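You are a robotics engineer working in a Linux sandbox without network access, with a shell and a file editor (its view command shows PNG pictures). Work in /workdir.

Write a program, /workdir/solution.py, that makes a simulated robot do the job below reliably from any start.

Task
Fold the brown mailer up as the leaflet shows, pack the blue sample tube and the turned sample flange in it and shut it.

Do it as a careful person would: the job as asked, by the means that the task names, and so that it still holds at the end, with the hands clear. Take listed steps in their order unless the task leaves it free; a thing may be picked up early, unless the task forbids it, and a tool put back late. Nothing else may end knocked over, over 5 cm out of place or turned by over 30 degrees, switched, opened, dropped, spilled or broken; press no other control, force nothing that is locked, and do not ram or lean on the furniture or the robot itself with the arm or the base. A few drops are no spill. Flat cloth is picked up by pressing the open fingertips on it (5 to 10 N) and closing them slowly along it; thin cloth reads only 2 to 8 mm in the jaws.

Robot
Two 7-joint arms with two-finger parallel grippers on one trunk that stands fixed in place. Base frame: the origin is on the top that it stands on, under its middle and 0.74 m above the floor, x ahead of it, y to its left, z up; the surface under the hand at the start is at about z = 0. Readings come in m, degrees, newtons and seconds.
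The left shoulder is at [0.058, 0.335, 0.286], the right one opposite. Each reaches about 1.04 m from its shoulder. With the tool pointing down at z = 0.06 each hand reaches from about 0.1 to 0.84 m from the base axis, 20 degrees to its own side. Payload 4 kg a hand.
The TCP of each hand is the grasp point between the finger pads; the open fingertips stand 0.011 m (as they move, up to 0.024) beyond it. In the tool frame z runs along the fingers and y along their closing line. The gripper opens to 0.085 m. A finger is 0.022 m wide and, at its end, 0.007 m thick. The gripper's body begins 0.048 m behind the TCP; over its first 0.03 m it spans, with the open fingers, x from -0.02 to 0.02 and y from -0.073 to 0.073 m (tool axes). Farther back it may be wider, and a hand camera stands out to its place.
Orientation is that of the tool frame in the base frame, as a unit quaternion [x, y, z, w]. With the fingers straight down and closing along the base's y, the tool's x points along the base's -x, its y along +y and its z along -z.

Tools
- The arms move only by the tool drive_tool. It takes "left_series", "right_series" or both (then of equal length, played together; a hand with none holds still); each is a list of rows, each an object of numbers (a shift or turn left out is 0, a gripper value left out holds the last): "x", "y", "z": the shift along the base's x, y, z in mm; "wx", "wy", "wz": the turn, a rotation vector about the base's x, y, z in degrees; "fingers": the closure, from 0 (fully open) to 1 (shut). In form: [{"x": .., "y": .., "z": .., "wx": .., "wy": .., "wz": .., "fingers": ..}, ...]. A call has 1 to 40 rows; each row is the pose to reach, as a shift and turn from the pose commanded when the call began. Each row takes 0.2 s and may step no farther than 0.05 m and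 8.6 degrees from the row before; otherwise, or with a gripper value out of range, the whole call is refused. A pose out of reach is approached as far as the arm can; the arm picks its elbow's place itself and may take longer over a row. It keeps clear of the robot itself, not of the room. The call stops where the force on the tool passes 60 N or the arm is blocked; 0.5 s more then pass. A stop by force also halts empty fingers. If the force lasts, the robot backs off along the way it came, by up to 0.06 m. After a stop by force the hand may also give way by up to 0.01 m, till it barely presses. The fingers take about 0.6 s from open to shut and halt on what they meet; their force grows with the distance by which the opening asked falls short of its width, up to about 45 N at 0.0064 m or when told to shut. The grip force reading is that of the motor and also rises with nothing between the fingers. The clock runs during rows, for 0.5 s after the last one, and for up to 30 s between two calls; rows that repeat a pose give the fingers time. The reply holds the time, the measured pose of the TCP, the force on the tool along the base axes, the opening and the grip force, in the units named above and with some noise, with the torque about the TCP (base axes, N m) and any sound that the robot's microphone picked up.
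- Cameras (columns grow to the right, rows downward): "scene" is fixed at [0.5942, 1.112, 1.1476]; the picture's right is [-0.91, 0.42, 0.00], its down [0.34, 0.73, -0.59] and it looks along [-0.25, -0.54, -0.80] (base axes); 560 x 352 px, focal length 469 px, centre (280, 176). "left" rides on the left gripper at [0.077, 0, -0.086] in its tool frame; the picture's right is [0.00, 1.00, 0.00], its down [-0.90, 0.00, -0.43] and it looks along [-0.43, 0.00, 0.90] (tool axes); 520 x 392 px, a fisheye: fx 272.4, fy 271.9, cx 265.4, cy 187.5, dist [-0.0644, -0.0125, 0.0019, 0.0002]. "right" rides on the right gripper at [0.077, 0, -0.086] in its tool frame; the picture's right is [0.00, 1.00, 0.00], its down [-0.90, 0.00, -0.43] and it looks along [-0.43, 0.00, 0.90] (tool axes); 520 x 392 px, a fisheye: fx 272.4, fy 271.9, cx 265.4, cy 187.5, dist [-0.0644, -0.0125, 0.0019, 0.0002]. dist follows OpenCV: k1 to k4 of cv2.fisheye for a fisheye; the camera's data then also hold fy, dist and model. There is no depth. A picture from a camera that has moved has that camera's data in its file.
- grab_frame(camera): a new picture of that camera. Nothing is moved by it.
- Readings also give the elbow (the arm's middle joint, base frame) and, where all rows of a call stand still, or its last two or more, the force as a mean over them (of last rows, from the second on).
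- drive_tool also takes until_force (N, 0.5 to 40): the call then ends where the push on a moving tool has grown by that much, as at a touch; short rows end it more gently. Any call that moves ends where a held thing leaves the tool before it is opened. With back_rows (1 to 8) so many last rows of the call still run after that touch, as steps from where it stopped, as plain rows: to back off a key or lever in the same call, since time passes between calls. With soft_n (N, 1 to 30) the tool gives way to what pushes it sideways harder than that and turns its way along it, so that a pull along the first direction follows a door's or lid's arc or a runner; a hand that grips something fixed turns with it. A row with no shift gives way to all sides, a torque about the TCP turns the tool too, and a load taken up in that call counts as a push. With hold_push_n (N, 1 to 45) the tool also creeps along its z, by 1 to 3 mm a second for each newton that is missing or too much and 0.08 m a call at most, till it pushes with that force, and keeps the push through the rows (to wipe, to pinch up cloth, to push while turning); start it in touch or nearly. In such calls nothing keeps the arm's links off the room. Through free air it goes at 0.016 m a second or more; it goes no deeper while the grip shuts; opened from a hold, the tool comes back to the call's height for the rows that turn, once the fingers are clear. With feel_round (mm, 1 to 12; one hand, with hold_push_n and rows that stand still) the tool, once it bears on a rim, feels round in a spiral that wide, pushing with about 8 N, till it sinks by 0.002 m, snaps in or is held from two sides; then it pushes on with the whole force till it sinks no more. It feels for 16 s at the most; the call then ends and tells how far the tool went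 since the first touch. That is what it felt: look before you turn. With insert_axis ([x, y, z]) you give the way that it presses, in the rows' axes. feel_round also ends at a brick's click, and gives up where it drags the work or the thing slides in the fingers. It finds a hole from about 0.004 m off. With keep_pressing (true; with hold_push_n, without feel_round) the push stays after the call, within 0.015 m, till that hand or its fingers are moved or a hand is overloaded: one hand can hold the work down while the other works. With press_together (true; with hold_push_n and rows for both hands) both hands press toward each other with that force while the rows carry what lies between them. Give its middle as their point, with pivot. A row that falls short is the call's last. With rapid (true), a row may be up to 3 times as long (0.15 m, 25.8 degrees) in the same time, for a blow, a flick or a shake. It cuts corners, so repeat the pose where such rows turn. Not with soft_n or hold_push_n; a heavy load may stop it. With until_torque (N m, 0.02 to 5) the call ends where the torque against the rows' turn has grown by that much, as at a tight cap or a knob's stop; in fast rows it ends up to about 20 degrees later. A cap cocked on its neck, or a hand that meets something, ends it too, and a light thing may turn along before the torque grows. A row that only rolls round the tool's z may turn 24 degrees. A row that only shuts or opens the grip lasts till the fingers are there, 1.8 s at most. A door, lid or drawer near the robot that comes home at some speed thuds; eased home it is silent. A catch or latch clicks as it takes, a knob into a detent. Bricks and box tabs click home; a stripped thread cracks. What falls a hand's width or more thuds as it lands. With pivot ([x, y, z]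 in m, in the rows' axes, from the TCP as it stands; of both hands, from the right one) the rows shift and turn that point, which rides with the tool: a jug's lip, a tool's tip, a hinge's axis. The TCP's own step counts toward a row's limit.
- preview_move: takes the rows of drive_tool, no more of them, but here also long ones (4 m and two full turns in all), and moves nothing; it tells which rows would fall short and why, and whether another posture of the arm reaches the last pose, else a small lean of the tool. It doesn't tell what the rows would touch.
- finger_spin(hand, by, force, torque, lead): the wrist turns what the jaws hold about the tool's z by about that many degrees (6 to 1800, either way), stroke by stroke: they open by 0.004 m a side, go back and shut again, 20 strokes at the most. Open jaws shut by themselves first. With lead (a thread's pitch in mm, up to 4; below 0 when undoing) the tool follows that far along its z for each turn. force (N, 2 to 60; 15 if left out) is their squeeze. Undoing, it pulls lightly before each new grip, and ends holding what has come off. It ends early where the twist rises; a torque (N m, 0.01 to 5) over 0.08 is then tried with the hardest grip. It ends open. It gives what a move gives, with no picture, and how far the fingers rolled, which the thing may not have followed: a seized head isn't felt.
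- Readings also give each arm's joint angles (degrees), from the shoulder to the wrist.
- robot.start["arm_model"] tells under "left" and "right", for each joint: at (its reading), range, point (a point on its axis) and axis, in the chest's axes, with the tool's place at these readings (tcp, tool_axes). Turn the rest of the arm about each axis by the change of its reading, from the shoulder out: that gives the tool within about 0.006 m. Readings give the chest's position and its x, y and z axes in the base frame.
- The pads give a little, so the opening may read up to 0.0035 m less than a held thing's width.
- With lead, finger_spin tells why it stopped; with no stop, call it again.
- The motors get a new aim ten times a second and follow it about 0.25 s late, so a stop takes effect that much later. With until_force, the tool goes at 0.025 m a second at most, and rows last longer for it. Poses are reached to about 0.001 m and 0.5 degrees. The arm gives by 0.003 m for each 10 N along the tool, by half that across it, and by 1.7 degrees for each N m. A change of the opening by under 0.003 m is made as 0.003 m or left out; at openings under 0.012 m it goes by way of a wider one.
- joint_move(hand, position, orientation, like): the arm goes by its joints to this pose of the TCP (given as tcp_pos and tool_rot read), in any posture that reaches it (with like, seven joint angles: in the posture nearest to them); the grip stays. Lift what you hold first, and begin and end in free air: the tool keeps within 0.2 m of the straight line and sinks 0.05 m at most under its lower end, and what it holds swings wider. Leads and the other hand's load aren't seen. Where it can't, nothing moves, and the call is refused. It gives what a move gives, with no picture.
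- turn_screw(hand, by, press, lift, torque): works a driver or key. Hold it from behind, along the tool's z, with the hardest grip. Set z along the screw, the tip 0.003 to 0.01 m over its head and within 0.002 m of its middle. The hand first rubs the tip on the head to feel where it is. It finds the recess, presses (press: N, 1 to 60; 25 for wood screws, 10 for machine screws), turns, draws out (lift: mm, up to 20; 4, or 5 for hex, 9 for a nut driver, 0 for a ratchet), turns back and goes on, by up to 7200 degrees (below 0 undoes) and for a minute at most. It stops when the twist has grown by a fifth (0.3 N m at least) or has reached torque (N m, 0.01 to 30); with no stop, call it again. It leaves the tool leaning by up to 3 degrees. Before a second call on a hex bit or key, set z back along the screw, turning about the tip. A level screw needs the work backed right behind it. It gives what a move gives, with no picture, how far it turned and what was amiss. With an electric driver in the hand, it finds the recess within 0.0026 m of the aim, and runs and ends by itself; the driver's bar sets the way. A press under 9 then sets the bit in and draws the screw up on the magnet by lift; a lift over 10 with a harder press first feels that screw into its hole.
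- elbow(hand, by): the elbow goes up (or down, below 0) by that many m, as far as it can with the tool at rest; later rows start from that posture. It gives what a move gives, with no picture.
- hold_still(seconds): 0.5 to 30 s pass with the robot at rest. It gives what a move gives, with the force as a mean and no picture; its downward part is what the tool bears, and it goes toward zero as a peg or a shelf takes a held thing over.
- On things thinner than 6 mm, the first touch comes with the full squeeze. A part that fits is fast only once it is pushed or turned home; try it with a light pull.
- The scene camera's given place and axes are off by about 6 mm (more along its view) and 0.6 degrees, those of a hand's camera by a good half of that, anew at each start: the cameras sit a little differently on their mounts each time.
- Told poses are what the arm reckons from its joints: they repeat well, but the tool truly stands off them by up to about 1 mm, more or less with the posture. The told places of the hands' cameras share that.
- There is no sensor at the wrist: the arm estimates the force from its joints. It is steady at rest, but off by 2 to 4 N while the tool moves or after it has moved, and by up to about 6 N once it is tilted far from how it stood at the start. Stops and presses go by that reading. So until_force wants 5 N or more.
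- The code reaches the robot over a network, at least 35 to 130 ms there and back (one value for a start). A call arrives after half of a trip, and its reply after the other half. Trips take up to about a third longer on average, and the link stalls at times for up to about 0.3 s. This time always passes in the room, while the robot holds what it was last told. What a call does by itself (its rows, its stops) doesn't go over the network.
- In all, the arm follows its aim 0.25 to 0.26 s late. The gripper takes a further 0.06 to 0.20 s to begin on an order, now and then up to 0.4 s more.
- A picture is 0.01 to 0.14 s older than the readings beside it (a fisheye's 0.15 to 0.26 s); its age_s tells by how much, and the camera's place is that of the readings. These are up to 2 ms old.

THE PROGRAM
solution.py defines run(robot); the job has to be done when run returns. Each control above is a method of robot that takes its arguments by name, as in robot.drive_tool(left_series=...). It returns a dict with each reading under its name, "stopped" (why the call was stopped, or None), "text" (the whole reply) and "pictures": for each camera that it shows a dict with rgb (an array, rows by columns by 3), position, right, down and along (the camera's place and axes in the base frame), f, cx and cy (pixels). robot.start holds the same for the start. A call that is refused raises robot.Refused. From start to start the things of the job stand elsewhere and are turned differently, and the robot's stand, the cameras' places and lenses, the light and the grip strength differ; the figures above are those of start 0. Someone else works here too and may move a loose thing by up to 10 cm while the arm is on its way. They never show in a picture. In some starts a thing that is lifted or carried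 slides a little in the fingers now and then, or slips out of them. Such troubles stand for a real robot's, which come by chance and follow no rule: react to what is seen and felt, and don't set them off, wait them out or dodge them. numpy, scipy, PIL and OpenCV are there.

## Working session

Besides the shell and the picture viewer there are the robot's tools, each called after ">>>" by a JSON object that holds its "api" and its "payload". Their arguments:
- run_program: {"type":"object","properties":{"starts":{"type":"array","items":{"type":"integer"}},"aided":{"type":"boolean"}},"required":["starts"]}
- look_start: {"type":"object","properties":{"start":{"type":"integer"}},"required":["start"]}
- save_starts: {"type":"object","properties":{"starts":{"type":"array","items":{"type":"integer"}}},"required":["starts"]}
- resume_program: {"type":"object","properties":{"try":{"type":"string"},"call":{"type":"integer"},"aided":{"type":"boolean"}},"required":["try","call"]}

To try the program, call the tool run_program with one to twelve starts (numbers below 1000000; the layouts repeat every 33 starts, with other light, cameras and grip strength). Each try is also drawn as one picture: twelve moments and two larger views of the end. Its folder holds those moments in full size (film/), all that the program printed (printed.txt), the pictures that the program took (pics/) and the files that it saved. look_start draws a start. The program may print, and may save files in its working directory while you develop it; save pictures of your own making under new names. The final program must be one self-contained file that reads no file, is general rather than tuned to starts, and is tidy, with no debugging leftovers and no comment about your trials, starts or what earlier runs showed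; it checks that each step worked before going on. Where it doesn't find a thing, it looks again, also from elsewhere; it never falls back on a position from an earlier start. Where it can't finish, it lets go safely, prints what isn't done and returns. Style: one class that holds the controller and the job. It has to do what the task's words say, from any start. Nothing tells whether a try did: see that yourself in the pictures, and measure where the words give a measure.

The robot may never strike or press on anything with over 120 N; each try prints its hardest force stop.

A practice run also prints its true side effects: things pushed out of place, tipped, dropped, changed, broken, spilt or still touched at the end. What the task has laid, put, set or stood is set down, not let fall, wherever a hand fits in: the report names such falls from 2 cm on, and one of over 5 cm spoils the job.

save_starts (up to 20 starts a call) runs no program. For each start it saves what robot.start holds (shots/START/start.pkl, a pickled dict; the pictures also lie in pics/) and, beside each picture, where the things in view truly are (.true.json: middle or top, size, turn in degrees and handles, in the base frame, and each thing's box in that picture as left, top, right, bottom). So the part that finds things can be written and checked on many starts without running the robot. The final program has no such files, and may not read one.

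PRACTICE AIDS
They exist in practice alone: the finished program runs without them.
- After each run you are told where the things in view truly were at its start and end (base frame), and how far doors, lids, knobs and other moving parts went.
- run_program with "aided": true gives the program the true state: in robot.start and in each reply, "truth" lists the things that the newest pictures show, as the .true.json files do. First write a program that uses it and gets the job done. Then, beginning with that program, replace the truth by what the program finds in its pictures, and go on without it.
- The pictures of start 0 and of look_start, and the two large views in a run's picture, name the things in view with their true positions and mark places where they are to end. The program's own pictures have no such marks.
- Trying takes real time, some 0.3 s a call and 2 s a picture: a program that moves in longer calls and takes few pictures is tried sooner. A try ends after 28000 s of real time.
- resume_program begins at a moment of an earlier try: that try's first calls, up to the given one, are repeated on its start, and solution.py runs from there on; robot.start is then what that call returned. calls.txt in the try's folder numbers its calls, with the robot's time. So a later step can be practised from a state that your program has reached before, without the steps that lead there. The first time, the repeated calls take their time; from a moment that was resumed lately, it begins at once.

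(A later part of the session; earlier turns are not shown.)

```bash
cd /workdir && cat src/e_plan.py
```

```text
    # ---- Where to do a fold

    def usable_holds(self, fold):
        """For each stroke of a fold: the holds that keep clear of it and of the card, with their clearance."""
        if id(fold) not in self.hold_lists:
            cloud = np.vstack([card_points(shape, 8) for shape in fold.shapes] + [UP[None]])
            card = cKDTree(cloud[cloud[:, 2] > 0.012])
            radii = hand_balls(0)[1]
            holders = np.array([key_balls(raised(hold, 0))[0] for hold in fold.holds])
            room = np.min([(card.query(holders + height * UP)[0] - radii).min(-1) for height in (0, 0.03, 0.07)], 0)
            room = np.where([hold.then is None for hold in fold.holds], room + 0.008, 1.0)
            lists = []
            for keys in fold.strokes:
                gaps = np.min([ball_gap(key_balls(key)[0], radii, holders, radii) for key in keys], 0) - 0.008
                lists.append([pair for pair in zip(fold.holds, np.minimum(room, gaps)) if pair[1] > 0.01])
            self.hold_lists[id(fold)] = (fold, lists)
        return self.hold_lists[id(fold)][1]

    def card_slack(self, poses, shapes):
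        """Clearance of the mailer in some shapes, at many poses. Flat card passes under the trunk."""
        cloud = np.vstack([card_points(shape, 30, filled=False) for shape in shapes])
        cloud = cloud[np.unique(np.round(cloud / 0.025), axis=0, return_index=True)[1]]
        floor = np.array([[x, y, 0] for x in (-0.1, 0.1) for y in (-0.06, 0.06)])
        slack = self.table_margin(placed(poses, floor)).min(-1) - 0.01
        for part in np.array_split(np.flatnonzero(slack > -0.03), 1 + len(poses) // 3000):
            points = placed(poses[part], cloud)
            slack[part] = np.minimum(slack[part], self.room_distance(points).min(-1))
            if (cloud[:, 2] > 0.004).any():
                slack[part] = np.minimum(slack[part], self.trunk_distance(points[:, cloud[:, 2] > 0.004]).min(-1))
        return slack

    @staticmethod
    def footprint(shapes, keys=()):
        """A search tree of the places, in the mailer's frame, where card or fingers come near the table."""
        cloud = np.vstack([card_points(shape, 15) for shape in shapes] + [key_balls(key)[0] for key in keys])
        return cKDTree(cloud[cloud[:, 2] < 0.045, :2])

    def item_slack(self, poses, footprint, items=None):
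        """Clearance of a footprint from the things to pack, at many poses of the mailer."""
        slack = np.ones(len(poses))
        for name, pose in (self.items if items is None else items).items():
            half, radius = ITEM_SIZES[name]
            for point in placed(pose, np.outer([-half, 0, half], [1, 0, 0])):
                offset = np.einsum("ni,nij->nj", point - poses * [1, 1, 0], spin(poses[:, 2]))
                slack = np.minimum(slack, footprint.query(offset[:, :2])[0] - radius - 0.01)
        return slack

    def fold_slack(self, fold, poses, enough=0.03):
        """For each pose of the mailer: the best slack for a fold and the (hand, keys, hold) that give it."""
        base = self.card_slack(poses, fold.shapes)
        best, choice = np.zeros(len(poses)), np.full(len(poses), None)
        for keys, holds in zip(fold.strokes, self.usable_holds(fold)):
            for worker in HANDS:
                live = np.flatnonzero(np.minimum(base, enough) > best + 0.002)
                slack, roll, trail = base[live], None, []
                for index, key in enumerate(keys):
                    if not len(live):
                        break
                    position, rot = tool_pose(poses[live], key)
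                    angles, room, balls, radii = self.reach(worker, position, rot, key.gap)
                    if key.then == "touch":
                        room = np.minimum(room, self.table_margin(position) - 0.015)
                    if roll is not None:
                        room[np.abs(angles[:, 5] - roll) > np.pi] = -1
                    if index % 3 == 1 or key.then:
                        trail.append(balls[:, 8:].astype(np.float32))
                    keep = np.minimum(slack, room) > best[live]
                    live, slack, roll = live[keep], np.minimum(slack, room)[keep], angles[keep, 5]
                    trail = [part[keep] for part in trail]
                for hold, clear in holds:
                    todo = np.flatnonzero(np.minimum(np.minimum(slack, clear), enough) > best[live] + 0.002)
                    if not len(todo):
                        continue
                    room = np.minimum(slack[todo], clear)
                    for key in (withdrawn(hold, 65) if hold.then == "grip" else raised(hold, 70), hold):
                        _, more, balls, radii = self.reach(OTHER[worker], *tool_pose(poses[live[todo]], key), key.gap)
                        keep = np.minimum(room, more) > best[live[todo]]
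                        todo, room, balls = todo[keep], np.minimum(room, more)[keep], balls[keep].astype(np.float32)
                    for part in trail:
                        room = np.minimum(room, ball_gap(part[todo], radii[8:], balls[:, 8:], radii[8:]) - 0.008)
                    for index, value in zip(live[todo], room):
                        if value > best[index]:
                            best[index], choice[index] = value, (worker, keys, hold)
        return best, choice

    @staticmethod
    def handles():
        """Ways to pinch the standing front wall, upright ones first."""
        return [Key((x, -62, 34), attitude((camera, 0), (lean, -5)), 44, 15, "grip")
                for lean in (0, 15, -15, 28, -28) for x in (40, -40) for camera in (1, -1)]

    def handle_slack(self, hand, key, poses):
        return np.minimum(*(self.reach(hand, *tool_pose(poses, k), k.gap)[1] for k in (key, withdrawn(key, 65))))

    def cell(self, poses):
        """Indices of the grid poses nearest to some poses."""
        where = np.round(local(self.table, poses * [1, 1, 0])[..., :2] / GRID_STEP).astype(int)
        turn_index = np.round(poses[..., 2] / (2 * np.pi) * GRID[2]).astype(int)
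        return np.ravel_multi_index((where[..., 0] + GRID[0] // 2, where[..., 1] + GRID[1] // 2, turn_index),
                                    GRID, mode=("clip", "clip", "wrap"))

    def survey(self, folds):
        """For a grid of mailer poses, find how much slack each fold has and where the mailer can be led."""
        cells = np.indices(GRID).reshape(3, -1).T
        self.grid = placed(self.table, (cells - np.array(GRID) // 2) * [GRID_STEP, GRID_STEP, 0])
        self.grid[:, 2] = cells[:, 2] * 2 * np.pi / GRID[2]
        edges = []
        for step in ((1, 0, 0), (0, 1, 0), (1, 1, 0), (1, -1, 0), (0, 0, 1)):
            target = np.ravel_multi_index((cells + step).T, GRID, mode=("clip", "clip", "wrap"))
            edges.append((np.arange(len(cells)), target, np.full(len(cells), 0.5 * np.linalg.norm(step))))
        self.edges = [np.concatenate(part) for part in zip(*edges)]
        held = np.zeros(len(self.grid), bool)
        near = self.card_slack(self.grid, [FOLDED]) > 0
        for key in self.handles()[::3]:
            for hand in HANDS:
                todo = np.flatnonzero(near & ~held)
                held[todo] = self.handle_slack(hand, key, self.grid[todo]) > 0.005
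        near &= np.max([np.linalg.norm(self.grid[:, :2] - shoulder[:2], axis=1)
                        for shoulder in self.shoulder.values()], axis=0) < 0.95
        self.stages, self.push_ways = [], self.pushes()
        for fold in folds:
            slack, free = np.zeros(len(self.grid)), np.zeros(len(self.grid))
            slack[near] = self.fold_slack(fold, self.grid[near])[0]
            movable = held if fold.shapes[0] else np.ones(len(self.grid), bool)
            free[movable] = self.card_slack(self.grid[movable], fold.shapes[:1])
            self.stages.append(Stage(slack, free, self.footprint(fold.shapes, fold.strokes[0]),
                                     self.footprint(fold.shapes[:1])))

    @staticmethod
    def risk(slack):
        """The cost, in seconds, of working with little slack."""
        return np.where(slack > 0.003, 80 * np.clip(1 - slack / 0.028, 0, 1) ** 2, np.inf)

    def plan(self, first, item_cost):
        """For each fold from the first on: the cost of the rest if it is done at a grid pose, the cost if
        the mailer may be moved before, and the next grid pose on that way."""
        count, rest, policies = len(self.grid), 0.0, []
        for stage in self.stages[:first - 1 if first else None:-1]:
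            here = rest + self.risk(stage.slack)
            live = np.flatnonzero(np.isfinite(here))
            here[live] += np.where(self.item_slack(self.grid[live], stage.busy) < 0.02, item_cost, 0)
            toll = np.where(stage.free > 0.008, np.where(stage.free > 0.025, 1.0, 4.0), np.inf)
            live = np.flatnonzero(np.isfinite(toll))
            toll[live] += np.where(self.item_slack(self.grid[live], stage.covered) < 0.012, item_cost / 10, 0)
            start, end, weight = self.edges
            weight = np.r_[weight * (toll[start] + toll[end]) / 2, here + 1]
            start, end = np.r_[start, np.full(count, count)], np.r_[end, np.arange(count)]
            usable = np.isfinite(weight) & (start != end)
            graph = sparse.csr_matrix((weight[usable], (start[usable], end[usable])), (count + 1, count + 1))
            moved, onward = dijkstra(graph, False, count, return_predecessors=True)
            policies.insert(0, Policy(here, moved[:count] + REGRIP, onward[:count]))
            rest = np.minimum(here, moved[:count] + REGRIP)
        return policies

    def lead_way(self, stage, policy, shape, start):
        """Mailer poses, close together, that lead from a pose to where a fold is best done."""
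        nearby = np.unique(self.cell(start + np.mgrid[-2:3, -2:3, -2:3].reshape(3, -1).T * [0.025, 0.025, 0.15]))
        offsets = self.grid[nearby] - start
        offsets[:, 2] = 0.25 * wrap(offsets[:, 2])
        cost = policy.moved[nearby] + 150 * np.linalg.norm(offsets, axis=1)
        if not np.isfinite(cost.min()):
            raise Failed("there is no way to lead the mailer to where the next fold can be done")
        cells = [nearby[cost.argmin()]]
        while policy.onward[cells[-1]] < len(self.grid):
            cells.append(policy.onward[cells[-1]])
        corners = np.vstack([start, self.grid[cells]])

        def slack(poses):
            return np.minimum(self.card_slack(poses, [shape]), self.item_slack(poses, stage.covered))

        room, way, index = slack(corners), [start[None]], 0
        while index < len(corners) - 1:
            for goal in range(len(corners) - 1, index, -1):
                poses = between(way[-1][-1], corners[goal])
                if goal == index + 1 or (np.isfinite(policy.moved[self.cell(poses[3:])]).all() and
                                         slack(poses).min() >= min(room[index:goal + 1].min(), 0.02) - 0.002):
                    break
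            way.append(poses[1:])
            index = goal
        return np.vstack(way)

    # ---- Moving the mailer

    def lead(self, way):
        """Slide the mailer along a way by its front wall, changing grips where needed."""
        while len(way) > 1:
            options = []
            for order, key in enumerate(self.handles()):
                for hand in HANDS:
                    roll = self.joints(hand, *tool_pose(way, key))[0][:, 5]
                    slack = self.handle_slack(hand, key, way)
                    good = np.cumprod((slack > 0) & (np.abs(np.diff(roll, prepend=roll[0])) < 1)).sum()
                    if good > 1:
                        options.append((good + 100 * min(slack[:good].min(), 0.02) - 0.02 * order, good, hand, key))
            if not options:
                raise Failed("no hand can lead the mailer on")
            _, good, hand, key = max(options, key=lambda option: option[0])
            self.approach(hand, [withdrawn(key, 65), key], way[:good])
            self.take_hold(hand, key, 0)
            if not 0.001 < self.reading[hand + "_finger_force"] or self.opening(hand) > 8:
                raise Failed("the front wall is not between the fingers")
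            goals = tool_pose(way[np.r_[2:good:2, good - 1]], key._replace(gap=0))
            if not self.drive({hand: [(position, rot, 0, 0.03) for position, rot in zip(*goals)]}):
                raise Failed("the mailer is stuck")
            self.pose, way = way[good - 1], way[good - 1:]
            self.let_go(key)

    @staticmethod
    def pushes():
        """Ways to move the flat blank, as (keys, direction, steps of the blank, steps of the hand).

        Pushed square at an edge, it slides in the way that costs the least friction work. Rubbed on
        top, it follows the fingertips half way, since they grip it no better than the table does.
        """
        edges = [((x, -121.5), 90, 76, (-20, 0, 20) if x == 0 else (0,)) for x in (-50, 0, 50)]
        edges.append(((0, 293), -90, 76, (-20, 0, 20)))
        for side in (1, -1):
            inward = 90 + 90 * side
            edges += [((side * 238, 0), inward, 52, (-15, 15)), ((side * 143, 190), inward, 22, (0,)),
                      ((side * 152, -84), inward, 20, (0,)), ((side * 204, -54.5), 90 + 2.3 * side, 40, (0,)),
                      ((side * 204, 54.5), -90 - 2.3 * side, 40, (0,))]
        support, pushes = card_points({}, 15)[:, :2], []
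        for point, inward, gap, offsets in edges:
            normal, along = heading(inward), heading(inward + 90)
            keys = [Key((*(point - 11 * normal), 0), attitude(camera * normal), gap) for camera in (1, -1)]
            for offset in offsets:
                contact = (point + offset * along) / 1000
                swing = (support - contact) @ [[0, 1], [-1, 0]]
                drift, rate = optimize.fmin(
                    lambda twist: np.linalg.norm(normal + twist[0] * along + twist[1] * swing, axis=1).sum(),
                    (0.1, 0.5), disp=False)
                step = 0.02 * np.r_[normal + drift * along - rate * contact @ [[0, 1], [-1, 0]], rate]
                step[:2] = spin(step[2] / 2)[:2, :2] @ step[:2]
                steps = [np.zeros(3)]
                for _ in range(11):
                    steps.append(composed(steps[-1], step))
                pushes.append((keys, normal, np.array(steps), np.array(steps)))
        for direction in range(0, 360, 45):
            steps = np.outer(0.018 * np.arange(6), [*heading(direction), 0])
            keys = [Key((*(-45 * heading(direction)), CARD), attitude(heading(camera), lean * heading(camera)))
                    for lean in (0, 20) for camera in range(0, 360, 90)]
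            pushes.append((keys, None, steps, 2 * steps))
        return pushes

    def possible_pushes(self, starts):
        """Every push that a hand can make from some poses, as (start's index, cost, push)."""
        found = {}
        for number, (keys, inward, steps, hand_steps) in enumerate(self.push_ways):
            ways, tracks = composed(starts[:, None], steps), composed(starts[:, None], hand_steps)
            card = self.card_slack(ways.reshape(-1, 3), [{}]).reshape(len(starts), -1)
            items = self.item_slack(ways.reshape(-1, 3), self.stages[0].covered).reshape(len(starts), -1)
            for key, hand in ((key, hand) for key in keys for hand in HANDS):
                position, rot = tool_pose(tracks, key)
                angles, slack, balls, radii = self.reach(hand, position, rot, key.gap)
                slack = np.minimum(slack, self.table_margin(position) - 0.05)
                slack[:, 0] -= 0.012
                good = ((slack > 0.003) & (card >= np.minimum(card[:, :1] - 0.001, 0.025))
                        & (np.abs(angles[..., 5] - angles[:, :1, 5]) < 2.5))
                toll = ((items < np.minimum(items[:, :1] - 0.001, 0.025))
                        | ((self.item_distance(balls) - radii).min(-1) < 0.025))
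                cost = REGRIP + np.arange(len(steps)) + ITEM_COST * np.maximum.accumulate(toll, axis=1)
                cost += 300 * np.maximum(0.025 - np.minimum.accumulate(slack, axis=1), 0)
                for row, step in np.argwhere(np.cumprod(good, axis=1)[:, 1:]) + [0, 1]:
                    if cost[row, step] < found.get((number, row, step), (0, np.inf))[1]:
                        found[number, row, step] = (row, cost[row, step], Push(
                            hand, key, inward, ways[row, :step + 1], tracks[row, :step + 1]))
        return list(found.values())

    def push_plan(self, fold, policy):
        """The best series of pushes toward a pose for the first fold that leaves room for error."""
        beam, best = [(0.0, self.pose, [])], (np.inf, [])
        for _ in range(6):
            moves = self.possible_pushes(np.array([pose for _, pose, _ in beam]))
            if not moves:
                break
            costs = np.array([beam[row][0] + cost for row, cost, _ in moves])
            series = [beam[row][2] + [push] for row, _, push in moves]
            ends = np.array([push.way[-1] for _, _, push in moves])
            error = np.array([0.014 + 0.0012 * len(push.way) for _, _, push in moves])[:, None, None]
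            around = self.cell(ends[:, None] + np.r_[np.zeros((1, 3)), np.eye(3), -np.eye(3)] * error * [1, 1, 4])
            moved = policy.moved[around[:, 0]]
            done = costs + np.minimum(policy.here[around], moved[:, None] + 120).mean(1)
            tried = np.argsort(done)[:40]
            done = done[tried] + self.risk(self.fold_slack(fold, ends[tried])[0]) / 2
            if done.min() < best[0]:
                best = (done.min(), series[tried[done.argmin()]])
            order = np.argsort(costs + moved)
            order = order[np.sort(np.unique(self.cell(ends[order]) // 2, return_index=True)[1])]
            beam = [(costs[i], ends[i], series[i]) for i in order[:40] if costs[i] + moved[i] + 10 < best[0]]
            if not beam:
                break
        return best[1]

    def push(self, hand, key, inward, way, track):
        """Move the flat blank along a way, with the fingertips on the table at its edge or on top of it."""
        start = key if inward is None else key._replace(tip=key.tip - np.r_[14 * inward, 0])
        self.approach(hand, [raised(start, 50), key], track)
        if inward is None:
            self.move(hand, tool_pose(self.pose, raised(key, 8))[0])
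            self.press(hand, 14)
        else:
            self.stroke(hand, [start._replace(pace=10, then="touch")])
        height = self.aim[hand][0][2] + 0.0005 * (inward is not None)
        goals = [(np.r_[position[:2], height], rot, key.gap, 0.02) for position, rot in zip(*tool_pose(track, key))]
        if not self.drive({hand: goals}):
            raise Failed("the blank is stuck")
        self.pose = track[-1]
        self.stroke(hand, [raised(start, 3), raised(start, 60)._replace(pace=40)])
        self.pose = way[-1]

    def sweeps(self, index, policies, pose):
        """Where the mailer will probably be if a fold is done at a pose, as (poses, footprint) for all that follows."""
        swept = [(pose[None], self.stages[index].busy)]
        for stage, policy in zip(self.stages[index + 1:], policies[1:]):
            cells = [self.cell(pose)]
            if policy.moved[cells[0]] < policy.here[cells[0]]:
                while policy.onward[cells[-1]] < len(self.grid):
                    cells.append(policy.onward[cells[-1]])
                swept.append((self.grid[cells], stage.covered))
                pose = self.grid[cells[-1]]
            swept.append((pose[None], stage.busy))
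        return swept

    def ready(self, fold, stage, policies, patience):
        """The (hand, keys, hold) for a fold if the mailer is best left where it is for it."""
        (slack,), (choice,) = self.fold_slack(fold, self.pose[None])
        cell = self.cell(self.pose)
        rest = min(policies[1].here[cell], policies[1].moved[cell], 1e4) if policies[1:] else 0.0
        if self.item_slack(self.pose[None], stage.busy)[0] < 0.008:
            rest += ITEM_COST
        return choice if self.risk(slack) + rest < policies[0].moved[cell] + patience else None

    def bring(self, index, fold):
        """Move the mailer till a fold can be done; returns the working hand, its keys and the hold."""
        stage, flat, pushes = self.stages[index], not fold.shapes[0], []
        for attempt in range(16):
            self.locate()
            policies = self.plan(index, ITEM_COST)
            choice = self.ready(fold, stage, policies, 20 * attempt + 30 * flat)
            if choice:
                swept = [(self.pose[None], stage.busy)]
            elif flat:
                pushes = self.push_plan(fold, policies[0])
                if not pushes:
                    break
                swept = [(push.way, self.footprint([{}], [push.key])) for push in pushes]
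            else:
                swept = [(self.lead_way(stage, policies[0], fold.shapes[0], self.pose), stage.covered)]
            blocking = [name for name in self.items if self.blocks(name, *swept[0])]
            if blocking:
                self.put_aside(blocking[0], swept + self.sweeps(index, policies, swept[-1][0][-1]))
            elif choice:
                return choice
            elif flat:
                self.push(*pushes[0])
            else:
                self.lead(swept[0][0])
        raise Failed(f"the mailer cannot be brought to where its {fold.name} can be folded")

    def blocks(self, name, poses, footprint):
        """Whether a thing to pack lies in the way of a footprint that goes through some poses."""
        slack = self.item_slack(poses, footprint, {name: self.items[name]})
        return slack.min() < 0.008 and (len(slack) == 1 or slack.min() < slack[0] - 0.001)
```

```bash
cd /workdir && cat src/f_items.py; ls runs; head -c 5000 runs/019_start20/printed.txt
```

```text
    # ---- The things to pack

    @staticmethod
    def item_grip(name, lean):
        """The key, in a thing's own frame, at which the fingers hold it across its middle."""
        rot = attitude((1, 0), (lean, 0))
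        height = 3 + 11 * abs(rot[2, 0])
        return Key(np.array([0, 0, 10]) + rot[:, 2] * (height - 10) / rot[2, 2], rot, ITEM_WIDTHS[name], 10)

    def grip_slack(self, hand, name, key, poses, spare):
        """Slack for holding a thing at many poses, with the fingers some mm wider than it."""
        slack = []
        for height in (0.0, 0.07):
            position, rot = tool_pose(poses, key)
            slack.append(self.reach(hand, position + height * UP, rot, key.gap + spare)[1])
        return np.minimum(*slack)

    def open_slack(self, name, key, poses, spare):
        """Clearance of the open hand at a thing from the standing card and from the other thing."""
        position, rot = tool_pose(poses, key)
        centres, radii = hand_balls(key.gap + spare)
        balls = position[:, None] + centres @ np.swapaxes(rot, -1, -2)
        cloud = np.vstack([placed(self.pose, card_points(self.shape, 10)), 9 * UP])
        others = {other: pose for other, pose in self.items.items() if other != name}
        return (np.minimum(cKDTree(cloud[cloud[:, 2] > 0.008]).query(balls)[0],
                           self.item_distance(balls, others)) - radii).min(-1) + 0.008

    def best_transfer(self, name, targets, costs, inside):
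        """(hand, key, pose as gripped, target) for taking a thing to one of some poses, or None."""
        turns = np.arange(0, 360, 180 if name == "tube" else 20)
        starts = self.items[name] + np.outer(np.radians(turns), UP)
        best = (np.inf, None)
        for lean in (0, 12, -12, 25, -25, 40, -40):
            key = self.item_grip(name, lean)
            room = self.open_slack(name, key, starts, 26)
            target_room = self.open_slack(name, key, targets, 8) + 0.02 * inside
            for hand in HANDS:
                first = self.risk(np.minimum(self.grip_slack(hand, name, key, starts, 26), 2 * room))
                last = self.risk(np.minimum(self.grip_slack(hand, name, key, targets, 8), target_room)) + costs
                cost = first.min() + last.min() + abs(lean) * (1.0 if inside else 0.3)
                if cost < best[0]:
                    best = (cost, (hand, key, starts[first.argmin()], targets[last.argmin()]))
        return best[1]

    def transfer(self, name, targets, costs, inside=False):
        """Pick a thing up and set it down at one of some poses. False if that has to be tried again."""
        choice = self.best_transfer(name, targets, costs, inside)
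        if choice is None:
            raise Failed(f"no hand can take the {name} to where it has to go")
        hand, key, start, target = choice
        spare = key._replace(gap=key.gap + 26)
        position, rot = tool_pose(start, spare)
        self.approach(hand, [raised(spare, 70), spare], start[None], start)
        if self.refind(name, hand):
            start = self.items[name] + wrap(start - self.items[name]) * (UP if name == "flange" else 0)
            if name == "tube" and abs(wrap(start[2] - choice[2][2])) > np.pi / 2:
                start = start + np.pi * UP
            if np.linalg.norm((start - choice[2])[:2]) > 0.015 or abs(wrap(start[2] - choice[2][2])) > 0.2:
                return False
        else:
            return False
        position, rot = tool_pose(start, key)
        self.drive({hand: [(*tool_pose(start, raised(spare, 30)), spare.gap, 0.03),
                           (*tool_pose(start, spare), spare.gap, 0.01),
                           (position, rot, key.gap + 4, 0.006)]})
        self.move(hand, gap=key.gap - 8)
        self.move(hand, position + 0.03 * UP, pace=0.01)
        if abs(self.opening(hand) - key.gap + 1) > 5:
            self.move(hand, position + 0.003 * UP, pace=0.01)
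            return self.release(hand, spare.gap, False)
        half, radius = ITEM_SIZES[name]
        body = np.outer(np.linspace(-half, half, 5), [1, 0, 0]) + 0.01 * UP
        self.load = hand, (placed(start, body) - position) @ rot, np.full(5, radius)
        del self.items[name]
        try:
            return self.set_down(hand, name, key, target, inside)
        finally:
            self.load = None

    def set_down(self, hand, name, key, target, inside):
        position, rot = tool_pose(target, key)
        position = position + inside * CARD / 1000 * UP
        self.approach(hand, [raised(key._replace(gap=self.gap[hand]), 85 if inside else 30), key], target[None], target)
        self.move(hand, position + 0.012 * UP, pace=0.015)
        self.move(hand, position - 0.0015 * UP, pace=0.004)
        self.items[name], self.load = target, None
        return self.release(hand, key.gap + 8, True)

    def release(self, hand, gap, outcome):
        self.move(hand, gap=gap)
        self.move(hand, self.aim[hand][0] + 0.08 * UP, pace=0.025)
        return outcome

    def put_aside(self, name, swept):
        """Set a thing down on a free spot of the table that the mailer will not come near."""
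        spots = self.grid.reshape(*GRID, 3)[:, :, ::3].reshape(-1, 3)
        middles = spots * [1, 1, 0]
        others = {other: pose for other, pose in self.items.items() if other != name}
        reach = sum(ITEM_SIZES[name])
        room = np.minimum.reduce([self.table_margin(middles), self.room_distance(middles) - 0.02,
                                  self.trunk_distance(middles) - 0.03, self.item_distance(middles, others) - 0.03]) - reach
        nearness = np.full(len(spots), np.inf)
        for poses, footprint in [(self.pose[None], self.footprint([self.shape]))] + swept:
            cloud = np.vstack(placed(poses, np.pad(footprint.data[::3], ((0, 0), (0, 1)))))
            distance = cKDTree(cloud).query(middles, distance_upper_bound=0.2)[0] - reach
            room = np.minimum(room, distance + 0.03) if nearness[0] == np.inf else room
            nearness = np.minimum(nearness, np.minimum(distance, 0.2))
        good = (room > 0.03) & (nearness > min(0.04, nearness[room > 0.03].max(initial=0) - 0.01))
        costs = (60 * np.linalg.norm(spots[:, :2] - self.items[name][:2], axis=1)
                 + 400 * np.maximum(0.12 - nearness, 0) + 400 * np.maximum(0.08 - room, 0))
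        self.transfer(name, spots[good], costs[good])

    def pack(self, name):
        """Lay the tube aslant in one half of the mailer, or the flange beside it."""
        side = 1
        places = [(-0.028 * side, 0.0, np.radians(-35 * side + flip)) for flip in (0, 180)] if name == "tube" else \
            [(0.022 * side, 0.022, np.radians(flip)) for flip in (0, 180)]
        return self.transfer(name, composed(self.pose, np.array(places)), np.zeros(len(places)), True)
003_start2
004_start20
005_start20
006_start20
007_start20
008_start20
009_start20
010_start20
011_start20
012_start20
013_start20
014_start20
015_start20
016_start20
017_start20
018_start20
019_start20
0 locate: off [0. 0.] 0.0 [0.176 -0.141 0.002 144.0 t0] 
0 t85 push ['left', None, array([ 0.229, -0.068,  2.513]), array([0.282, 0.005, 2.513])]
6 locate: off [13. 24.] 3.0 [0.242 -0.044 0.002 147.0 t0] 
6 front wall right [ -30.  -142.5   30. ] (0, 35, 3.0) [ 0.484  0.837 -0.257] [-0.127 -0.223 -0.966]
16 t130 k0[ -30 -142  0] tip [ -31. -142.   -0.] op0 F [-1.  3.  6.] H28 [0.242 -0.044 0.002 147.0 t0] 
17 t132 k1[ -30 -122  0] tip [ -33. -128.    1.] op0 F [-2. -7.  1.] H26 [0.240 -0.049 0.002 146.0 t0] 
18 t134 k2[ -30 -122  11] tip [ -33. -126.   11.] op0 F [-3. -7. -3.] H26 [0.240 -0.049 0.002 146.0 t0] f=10
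19 t135 k3[ -30 -119  21] tip [ -32. -124.   21.] op0 F [-3. -7. -3.] H26 [0.240 -0.049 0.002 145.0 t0] f=17
20 t136 k4[ -30 -115  30] tip [ -31. -115.   31.] op0 F [ 0.  1. -0.] H25 [0.240 -0.049 0.002 145.0 t0] 
21 t137 k5[ -30 -110  38] tip [ -31. -109.   38.] op0 F [ 0.  1. -0.] H25 [0.240 -0.049 0.002 145.0 t0] 
22 t138 k6[ -30 -105  44] tip [ -31. -105.   44.] op0 F [ 0.  1. -0.] H25 [0.240 -0.049 0.002 145.0 t0] 
23 t140 k7[-30 -71 47] tip [-31. -71.  46.] op0 F [0. 0. 1.] H25 [0.240 -0.049 0.002 145.0 t0] 
24 t142 k8[-30 -55 44] tip [-31. -54.  44.] op0 F [ 0.  0. -1.] H25 [0.240 -0.049 0.002 145.0 t0] 
26 t147 k9[-30 -39 36] tip [-31. -39.  35.] op0 F [ 0.  0. -0.] H25 [0.240 -0.049 0.002 145.0 t0] 
27 t148 k10[-30 -63 46] tip [-30. -62.  45.] op0 F [-0. -0. -0.] H25 [0.240 -0.049 0.002 145.0 t0] 
28 t149 k11[ -30 -100  50] tip [-30. -99.  49.] op0 F [-1.  2.  0.] H25 [0.240 -0.049 0.002 145.0 t0] 
29 t150 k12[ -30 -110  90] tip [ -30. -110.   89.] op0 F [ 0.  1. -1.] H25 [0.240 -0.049 0.002 145.0 t0] 
   !! 151.6 stopped in row 4 (left hand): the held thing left the tool; the commanded pose is now the measured one
31 locate: off [-1. -5.] -1.0 [0.241 -0.049 0.002 146.0 t0] 
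31 locate: off [0. 0.] 0.0 [0.241 -0.049 0.002 146.0 t0] 
31 t153 lead [array([ 0.35 , -0.32 ,  2.793])]
41 locate: off [-109.  271.] -14.0 [0.241 -0.049 0.002 146.0 t0] 
41 t178 lead [array([ 0.35 , -0.32 ,  2.793])]
50 locate: off [-109.  271.] -14.0 [0.241 -0.049 0.002 146.0 t0] 
50 t193 lead [array([ 0.35 , -0.32 ,  2.793])]
58 locate: off [-109.  271.] -14.0 [0.241 -0.049 0.002 146.0 t0] 
58 t208 lead [array([ 0.35 , -0.32 ,  2.793])]
67 locate: off [-109.  271.] -14.0 [0.241 -0.049 0.002 146.0 t0] 
67 t225 lead [array([ 0.35 , -0.32 ,  2.793])]
75 locate: off [-109.  271.] -14.0 [0.241 -0.049 0.002 146.0 t0] 
75 t240 lead [array([ 0.35 , -0.32 ,  2.793])]
82 locate: off [-109.  271.] -14.0 [0.241 -0.049 0.002 146.0 t0] 
82 t255 lead [array([ 0.35 , -0.32 ,  2.793])]
91 locate: off [-109.  271.] -14.0 [0.241 -0.049 0.002 146.0 t0] 
91 t270 lead [array([ 0.35 , -0.32 ,  2.793])]
99 locate: off [-109.  271.] -14.0 [0.241 -0.049 0.002 146.0 t0] 
99 t286 lead [array([ 0.35 , -0.32 ,  2.793])]
108 locate: off [-109.  271.] -14.0 [0.241 -0.049 0.002 146.0 t0] 
108 t303 lead [array([ 0.35 , -0.32 ,  2.793])]
116 locate: off [-109.  271.] -14.0 [0.241 -0.049 0.002 146.0 t0] 
116 t319 lead [array([ 0.35 , -0.32 ,  2.793])]
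123 locate: off [-109.  271.] -14.0 [0.241 -0.049 0.002 146.0 t0] 
123 t333 lead [array([ 0.35 , -0.32 ,  2.793])]
132 locate: off [-109.  271.] -14.0 [0.241 -0.049 0.002 146.0 t0] 
132 t348 lead [array([ 0.35 , -0.32 ,  2.793])]
141 locate: off [-109.  271.] -14.0 [0.241 -0.049 0.002 146.0 t0] 
141 t364 lead [array([ 0.35 , -0.32 ,  2.793])]
149 locate: off [-109.  271.] -14.0 [0.241 -0.049 0.002 146.0 t0] 
149 t378 lead [array([ 0.35 , -0.32 ,  2.793])]
157 locate: off [-109.  271.] -14.0 [0.241 -0.049 0.002 146.0 t0] 
157 t394 lead [array([ 0.35 , -0.32 ,  2.793])]
Traceback (most recent call last):
  File "solution.py", line 1298, in run
    w,keys,hold=j.bring(k,folds[k]); print(j.ncall,folds[k].name,w,keys[0].tip,hold.tip,hold.rot[:,0],hold.rot[:,2])
                ~~~~~~~^^^^^^^^^^^^
  File "solution.py", line 1093, in bring
    raise Failed(f"the mailer cannot be brought to where its {fold.name} can be folded")
<run_path>.Failed: the mailer cannot be brought to where its back wall can be folded
```

```bash
cd /workdir && sed -n 1,66p runs/019_start20/log.txt | cut -c1-220; grep -h -B1 -A8 -i "hold" runs/00[5-9]_start20/printed.txt | head -60 | cut -c1-200
```

```text
1 drive_tool t102.5 [('left_series', 13)] stop=None
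    left [0.1558, -0.1829, 0.08] [0.936, -0.305, -0.165, -0.053] q[75.6, 53.0, 6.8, 69.3, -17.4, 75.3, -27.7] F[-2.7, 1.6, 0.8] op0.0 ff15.4
    [0.176 -0.141 0.002 144.0 t0] 
2 drive_tool t103.5 [('left_series', 2)] stop=None
    left [0.1561, -0.1834, 0.0381] [0.936, -0.306, -0.166, -0.053] q[75.3, 56.7, 6.2, 70.2, -17.7, 71.0, -26.6] F[-0.2, 0.5, 2.2] op0.0 ff15.3
    [0.176 -0.141 0.002 144.0 t0] 
3 drive_tool t104.7 [('left_series', 3)] stop=None
    left [0.1566, -0.1832, 0.0289] [0.936, -0.306, -0.166, -0.052] q[75.2, 57.4, 6.0, 70.5, -17.7, 69.9, -26.3] F[-2.0, 3.9, 6.9] op0.0 ff12.2
    [0.176 -0.141 0.002 144.0 t0] 
4 drive_tool t105.5 [('left_series', 1)] stop=None
    left [0.1566, -0.1832, 0.0287] [0.936, -0.306, -0.166, -0.053] q[75.2, 57.4, 6.0, 70.5, -17.7, 69.9, -26.3] F[-2.2, 5.7, 12.4] op0.0 ff12.2
    [0.176 -0.141 0.002 144.0 t0] 
5 drive_tool t108.2 [('left_series', 11)] stop=None
    left [0.2613, -0.0416, 0.0289] [0.936, -0.308, -0.164, -0.046] q[60.7, 48.8, 7.7, 91.8, -14.7, 59.1, -8.5] F[-3.7, -3.1, 13.4] op0.0 ff11.8
    [0.242 -0.045 0.002 146.0 t0] 
6 drive_tool t109.6 [('left_series', 3)] stop=None
    left [0.2623, -0.0372, 0.0902] [0.936, -0.306, -0.166, -0.052] q[61.1, 42.8, 8.4, 90.2, -12.9, 67.0, -10.7] F[-1.3, 0.6, 1.1] op0.0 ff15.7
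    [0.242 -0.044 0.002 147.0 t0] 
7 drive_tool t113.8 [('left_series', 16)] stop=None
    left [0.2195, -0.076, 0.0921] [-0.228, 0.965, 0.032, 0.125] q[70.4, 36.4, -11.9, 102.9, 28.3, 49.7, 52.9] F[-1.8, -0.5, -0.3] op0.0705 ff0.1
    [0.242 -0.044 0.002 147.0 t0] 
8 elbow t114.6 [] stop=None
    left [0.2192, -0.0761, 0.0921] [-0.229, 0.965, 0.031, 0.125] q[70.5, 36.4, -11.9, 102.9, 28.2, 49.7, 52.8] F[-1.9, -0.5, -0.4] op0.0705 ff0.0
    right [0.0629, -0.6495, 0.1047] [0.94, 0.0, -0.341, -0.001] q[-49.6, 36.0, 11.7, 119.6, 34.9, 52.5, 32.0] F[0.5, 0.3, -1.8] op0.06 ff0.0
    [0.242 -0.044 0.002 147.0 t0] 
9 drive_tool t115.8 [('left_series', 2)] stop=None
    left [0.2192, -0.0756, 0.03] [-0.229, 0.965, 0.032, 0.125] q[73.2, 43.1, -8.0, 105.1, 30.9, 40.9, 49.0] F[-1.6, 1.1, -1.2] op0.0705 ff0.1
    [0.242 -0.044 0.002 147.0 t0] 
10 drive_tool t117.8 [('left_series', 4)] stop=None
    left [0.2204, -0.0769, 0.0203] [-0.23, 0.965, 0.031, 0.124] q[73.2, 44.3, -7.6, 105.0, 31.4, 39.7, 48.4] F[-1.6, 3.2, 15.8] op0.0723 ff6.5
    [0.242 -0.044 0.002 147.0 t0] 
11 drive_tool t118.6 [('left_series', 1)] stop=None
    left [0.2209, -0.0772, 0.0196] [-0.23, 0.965, 0.034, 0.123] q[73.0, 44.5, -7.8, 104.7, 31.3, 39.9, 48.6] F[-0.8, 4.6, 24.4] op0.0744 ff9.6
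    [0.242 -0.044 0.002 147.0 t0] 
12 drive_tool t119.3 [('left_series', 1)] stop=None
    left [0.2211, -0.0773, 0.0191] [-0.231, 0.965, 0.035, 0.123] q[72.9, 44.6, -7.9, 104.6, 31.2, 40.1, 48.7] F[-1.2, 5.7, 27.1] op0.0753 ff11.7
    [0.242 -0.044 0.002 147.0 t0] 
13 drive_tool t123.5 [('right_series', 14)] stop=None
    right [0.4082, -0.4789, 0.1834] [0.952, 0.245, -0.16, 0.092] q[-16.1, 26.7, -9.4, 101.2, 22.4, 67.9, 24.8] F[-0.2, -0.9, -1.0] op0.0 ff17.9
    [0.242 -0.044 0.002 147.0 t0] 
14 drive_tool t127.6 [('right_series', 14)] stop=None
    right [0.3459, 0.0583, 0.0545] [0.879, 0.477, 0.0, 0.0] q[39.6, 43.7, -22.0, 97.4, 22.2, 43.2, -15.5] F[-2.1, -1.3, 0.2] op0.0 ff17.3
    [0.242 -0.044 0.002 147.0 t0] 
15 elbow t128.8 [] stop=None
    left [0.2209, -0.0773, 0.0188] [-0.23, 0.965, 0.034, 0.123] q[73.0, 44.6, -7.8, 104.6, 31.3, 40.0, 48.6] F[-0.8, 5.7, 27.5] op0.0756 ff12.2
    right [0.3458, 0.0583, 0.0545] [0.879, 0.477, -0.001, 0.0] q[44.2, 42.5, -14.6, 97.6, 14.8, 41.9, -9.2] F[0.5, -2.2, 0.5] op0.0 ff17.5
    [0.242 -0.044 0.002 147.0 t0] 
16 drive_tool t130.2 [('right_series', 4)] stop=None
    right [0.3454, 0.058, 0.0239] [0.879, 0.477, 0.001, 0.001] q[45.0, 45.6, -13.4, 98.6, 15.8, 37.6, -10.1] F[-0.9, -2.9, 6.3] op0.0 ff17.4
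    [0.242 -0.044 0.002 147.0 t0] 
17 drive_tool t132.5 [('right_series', 6)] stop=None
    right [0.3389, 0.0447, 0.0257] [0.879, 0.476, 0.007, -0.003] q[44.6, 43.8, -13.1, 102.5, 16.2, 34.7, -10.6] F[5.4, 4.9, 0.6] op0.0 ff11.8
    [0.240 -0.049 0.002 146.0 t0] 
18 drive_tool t133.7 [('right_series', 3)] stop=None
    right [0.338, 0.0439, 0.035] [0.879, 0.476, 0.007, -0.003] q[44.3, 42.7, -13.5, 102.6, 15.9, 35.8, -10.3] F[6.0, 4.4, -2.8] op0.0 ff11.6
    [0.240 -0.049 0.002 146.0 t0] f=10
19 drive_tool t134.9 [('right_series', 3)] stop=None
    right [0.3363, 0.0418, 0.0455] [0.879, 0.477, 0.007, -0.002] q[44.0, 41.3, -13.9, 102.9, 15.6, 36.8, -10.1] F[6.2, 4.7, -2.6] op0.0 ff11.9
    [0.240 -0.049 0.002 145.0 t0] f=17
20 drive_tool t136.2 [('right_series', 3)] stop=None
    right [0.3311, 0.0366, 0.0548] [0.879, 0.476, -0.03, 0.015] q[43.8, 42.1, -14.9, 98.7, 14.1, 45.0, -8.8] F[-0.6, -0.6, -0.4] op0.0 ff17.4
    [0.240 -0.049 0.002 145.0 t0] 
21 drive_tool t137.4 [('right_series', 3)] stop=None
    right [0.3299, 0.0344, 0.0621] [0.876, 0.474, -0.077, 0.044] q[44.7, 44.6, -14.9, 92.0, 13.1, 55.4, -8.0] F[-0.7, -0.6, -0.1] op0.0 ff17.5
    [0.240 -0.049 0.002 145.0 t0] 
22 drive_tool t138.4 [('right_series', 2)] stop=None
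```

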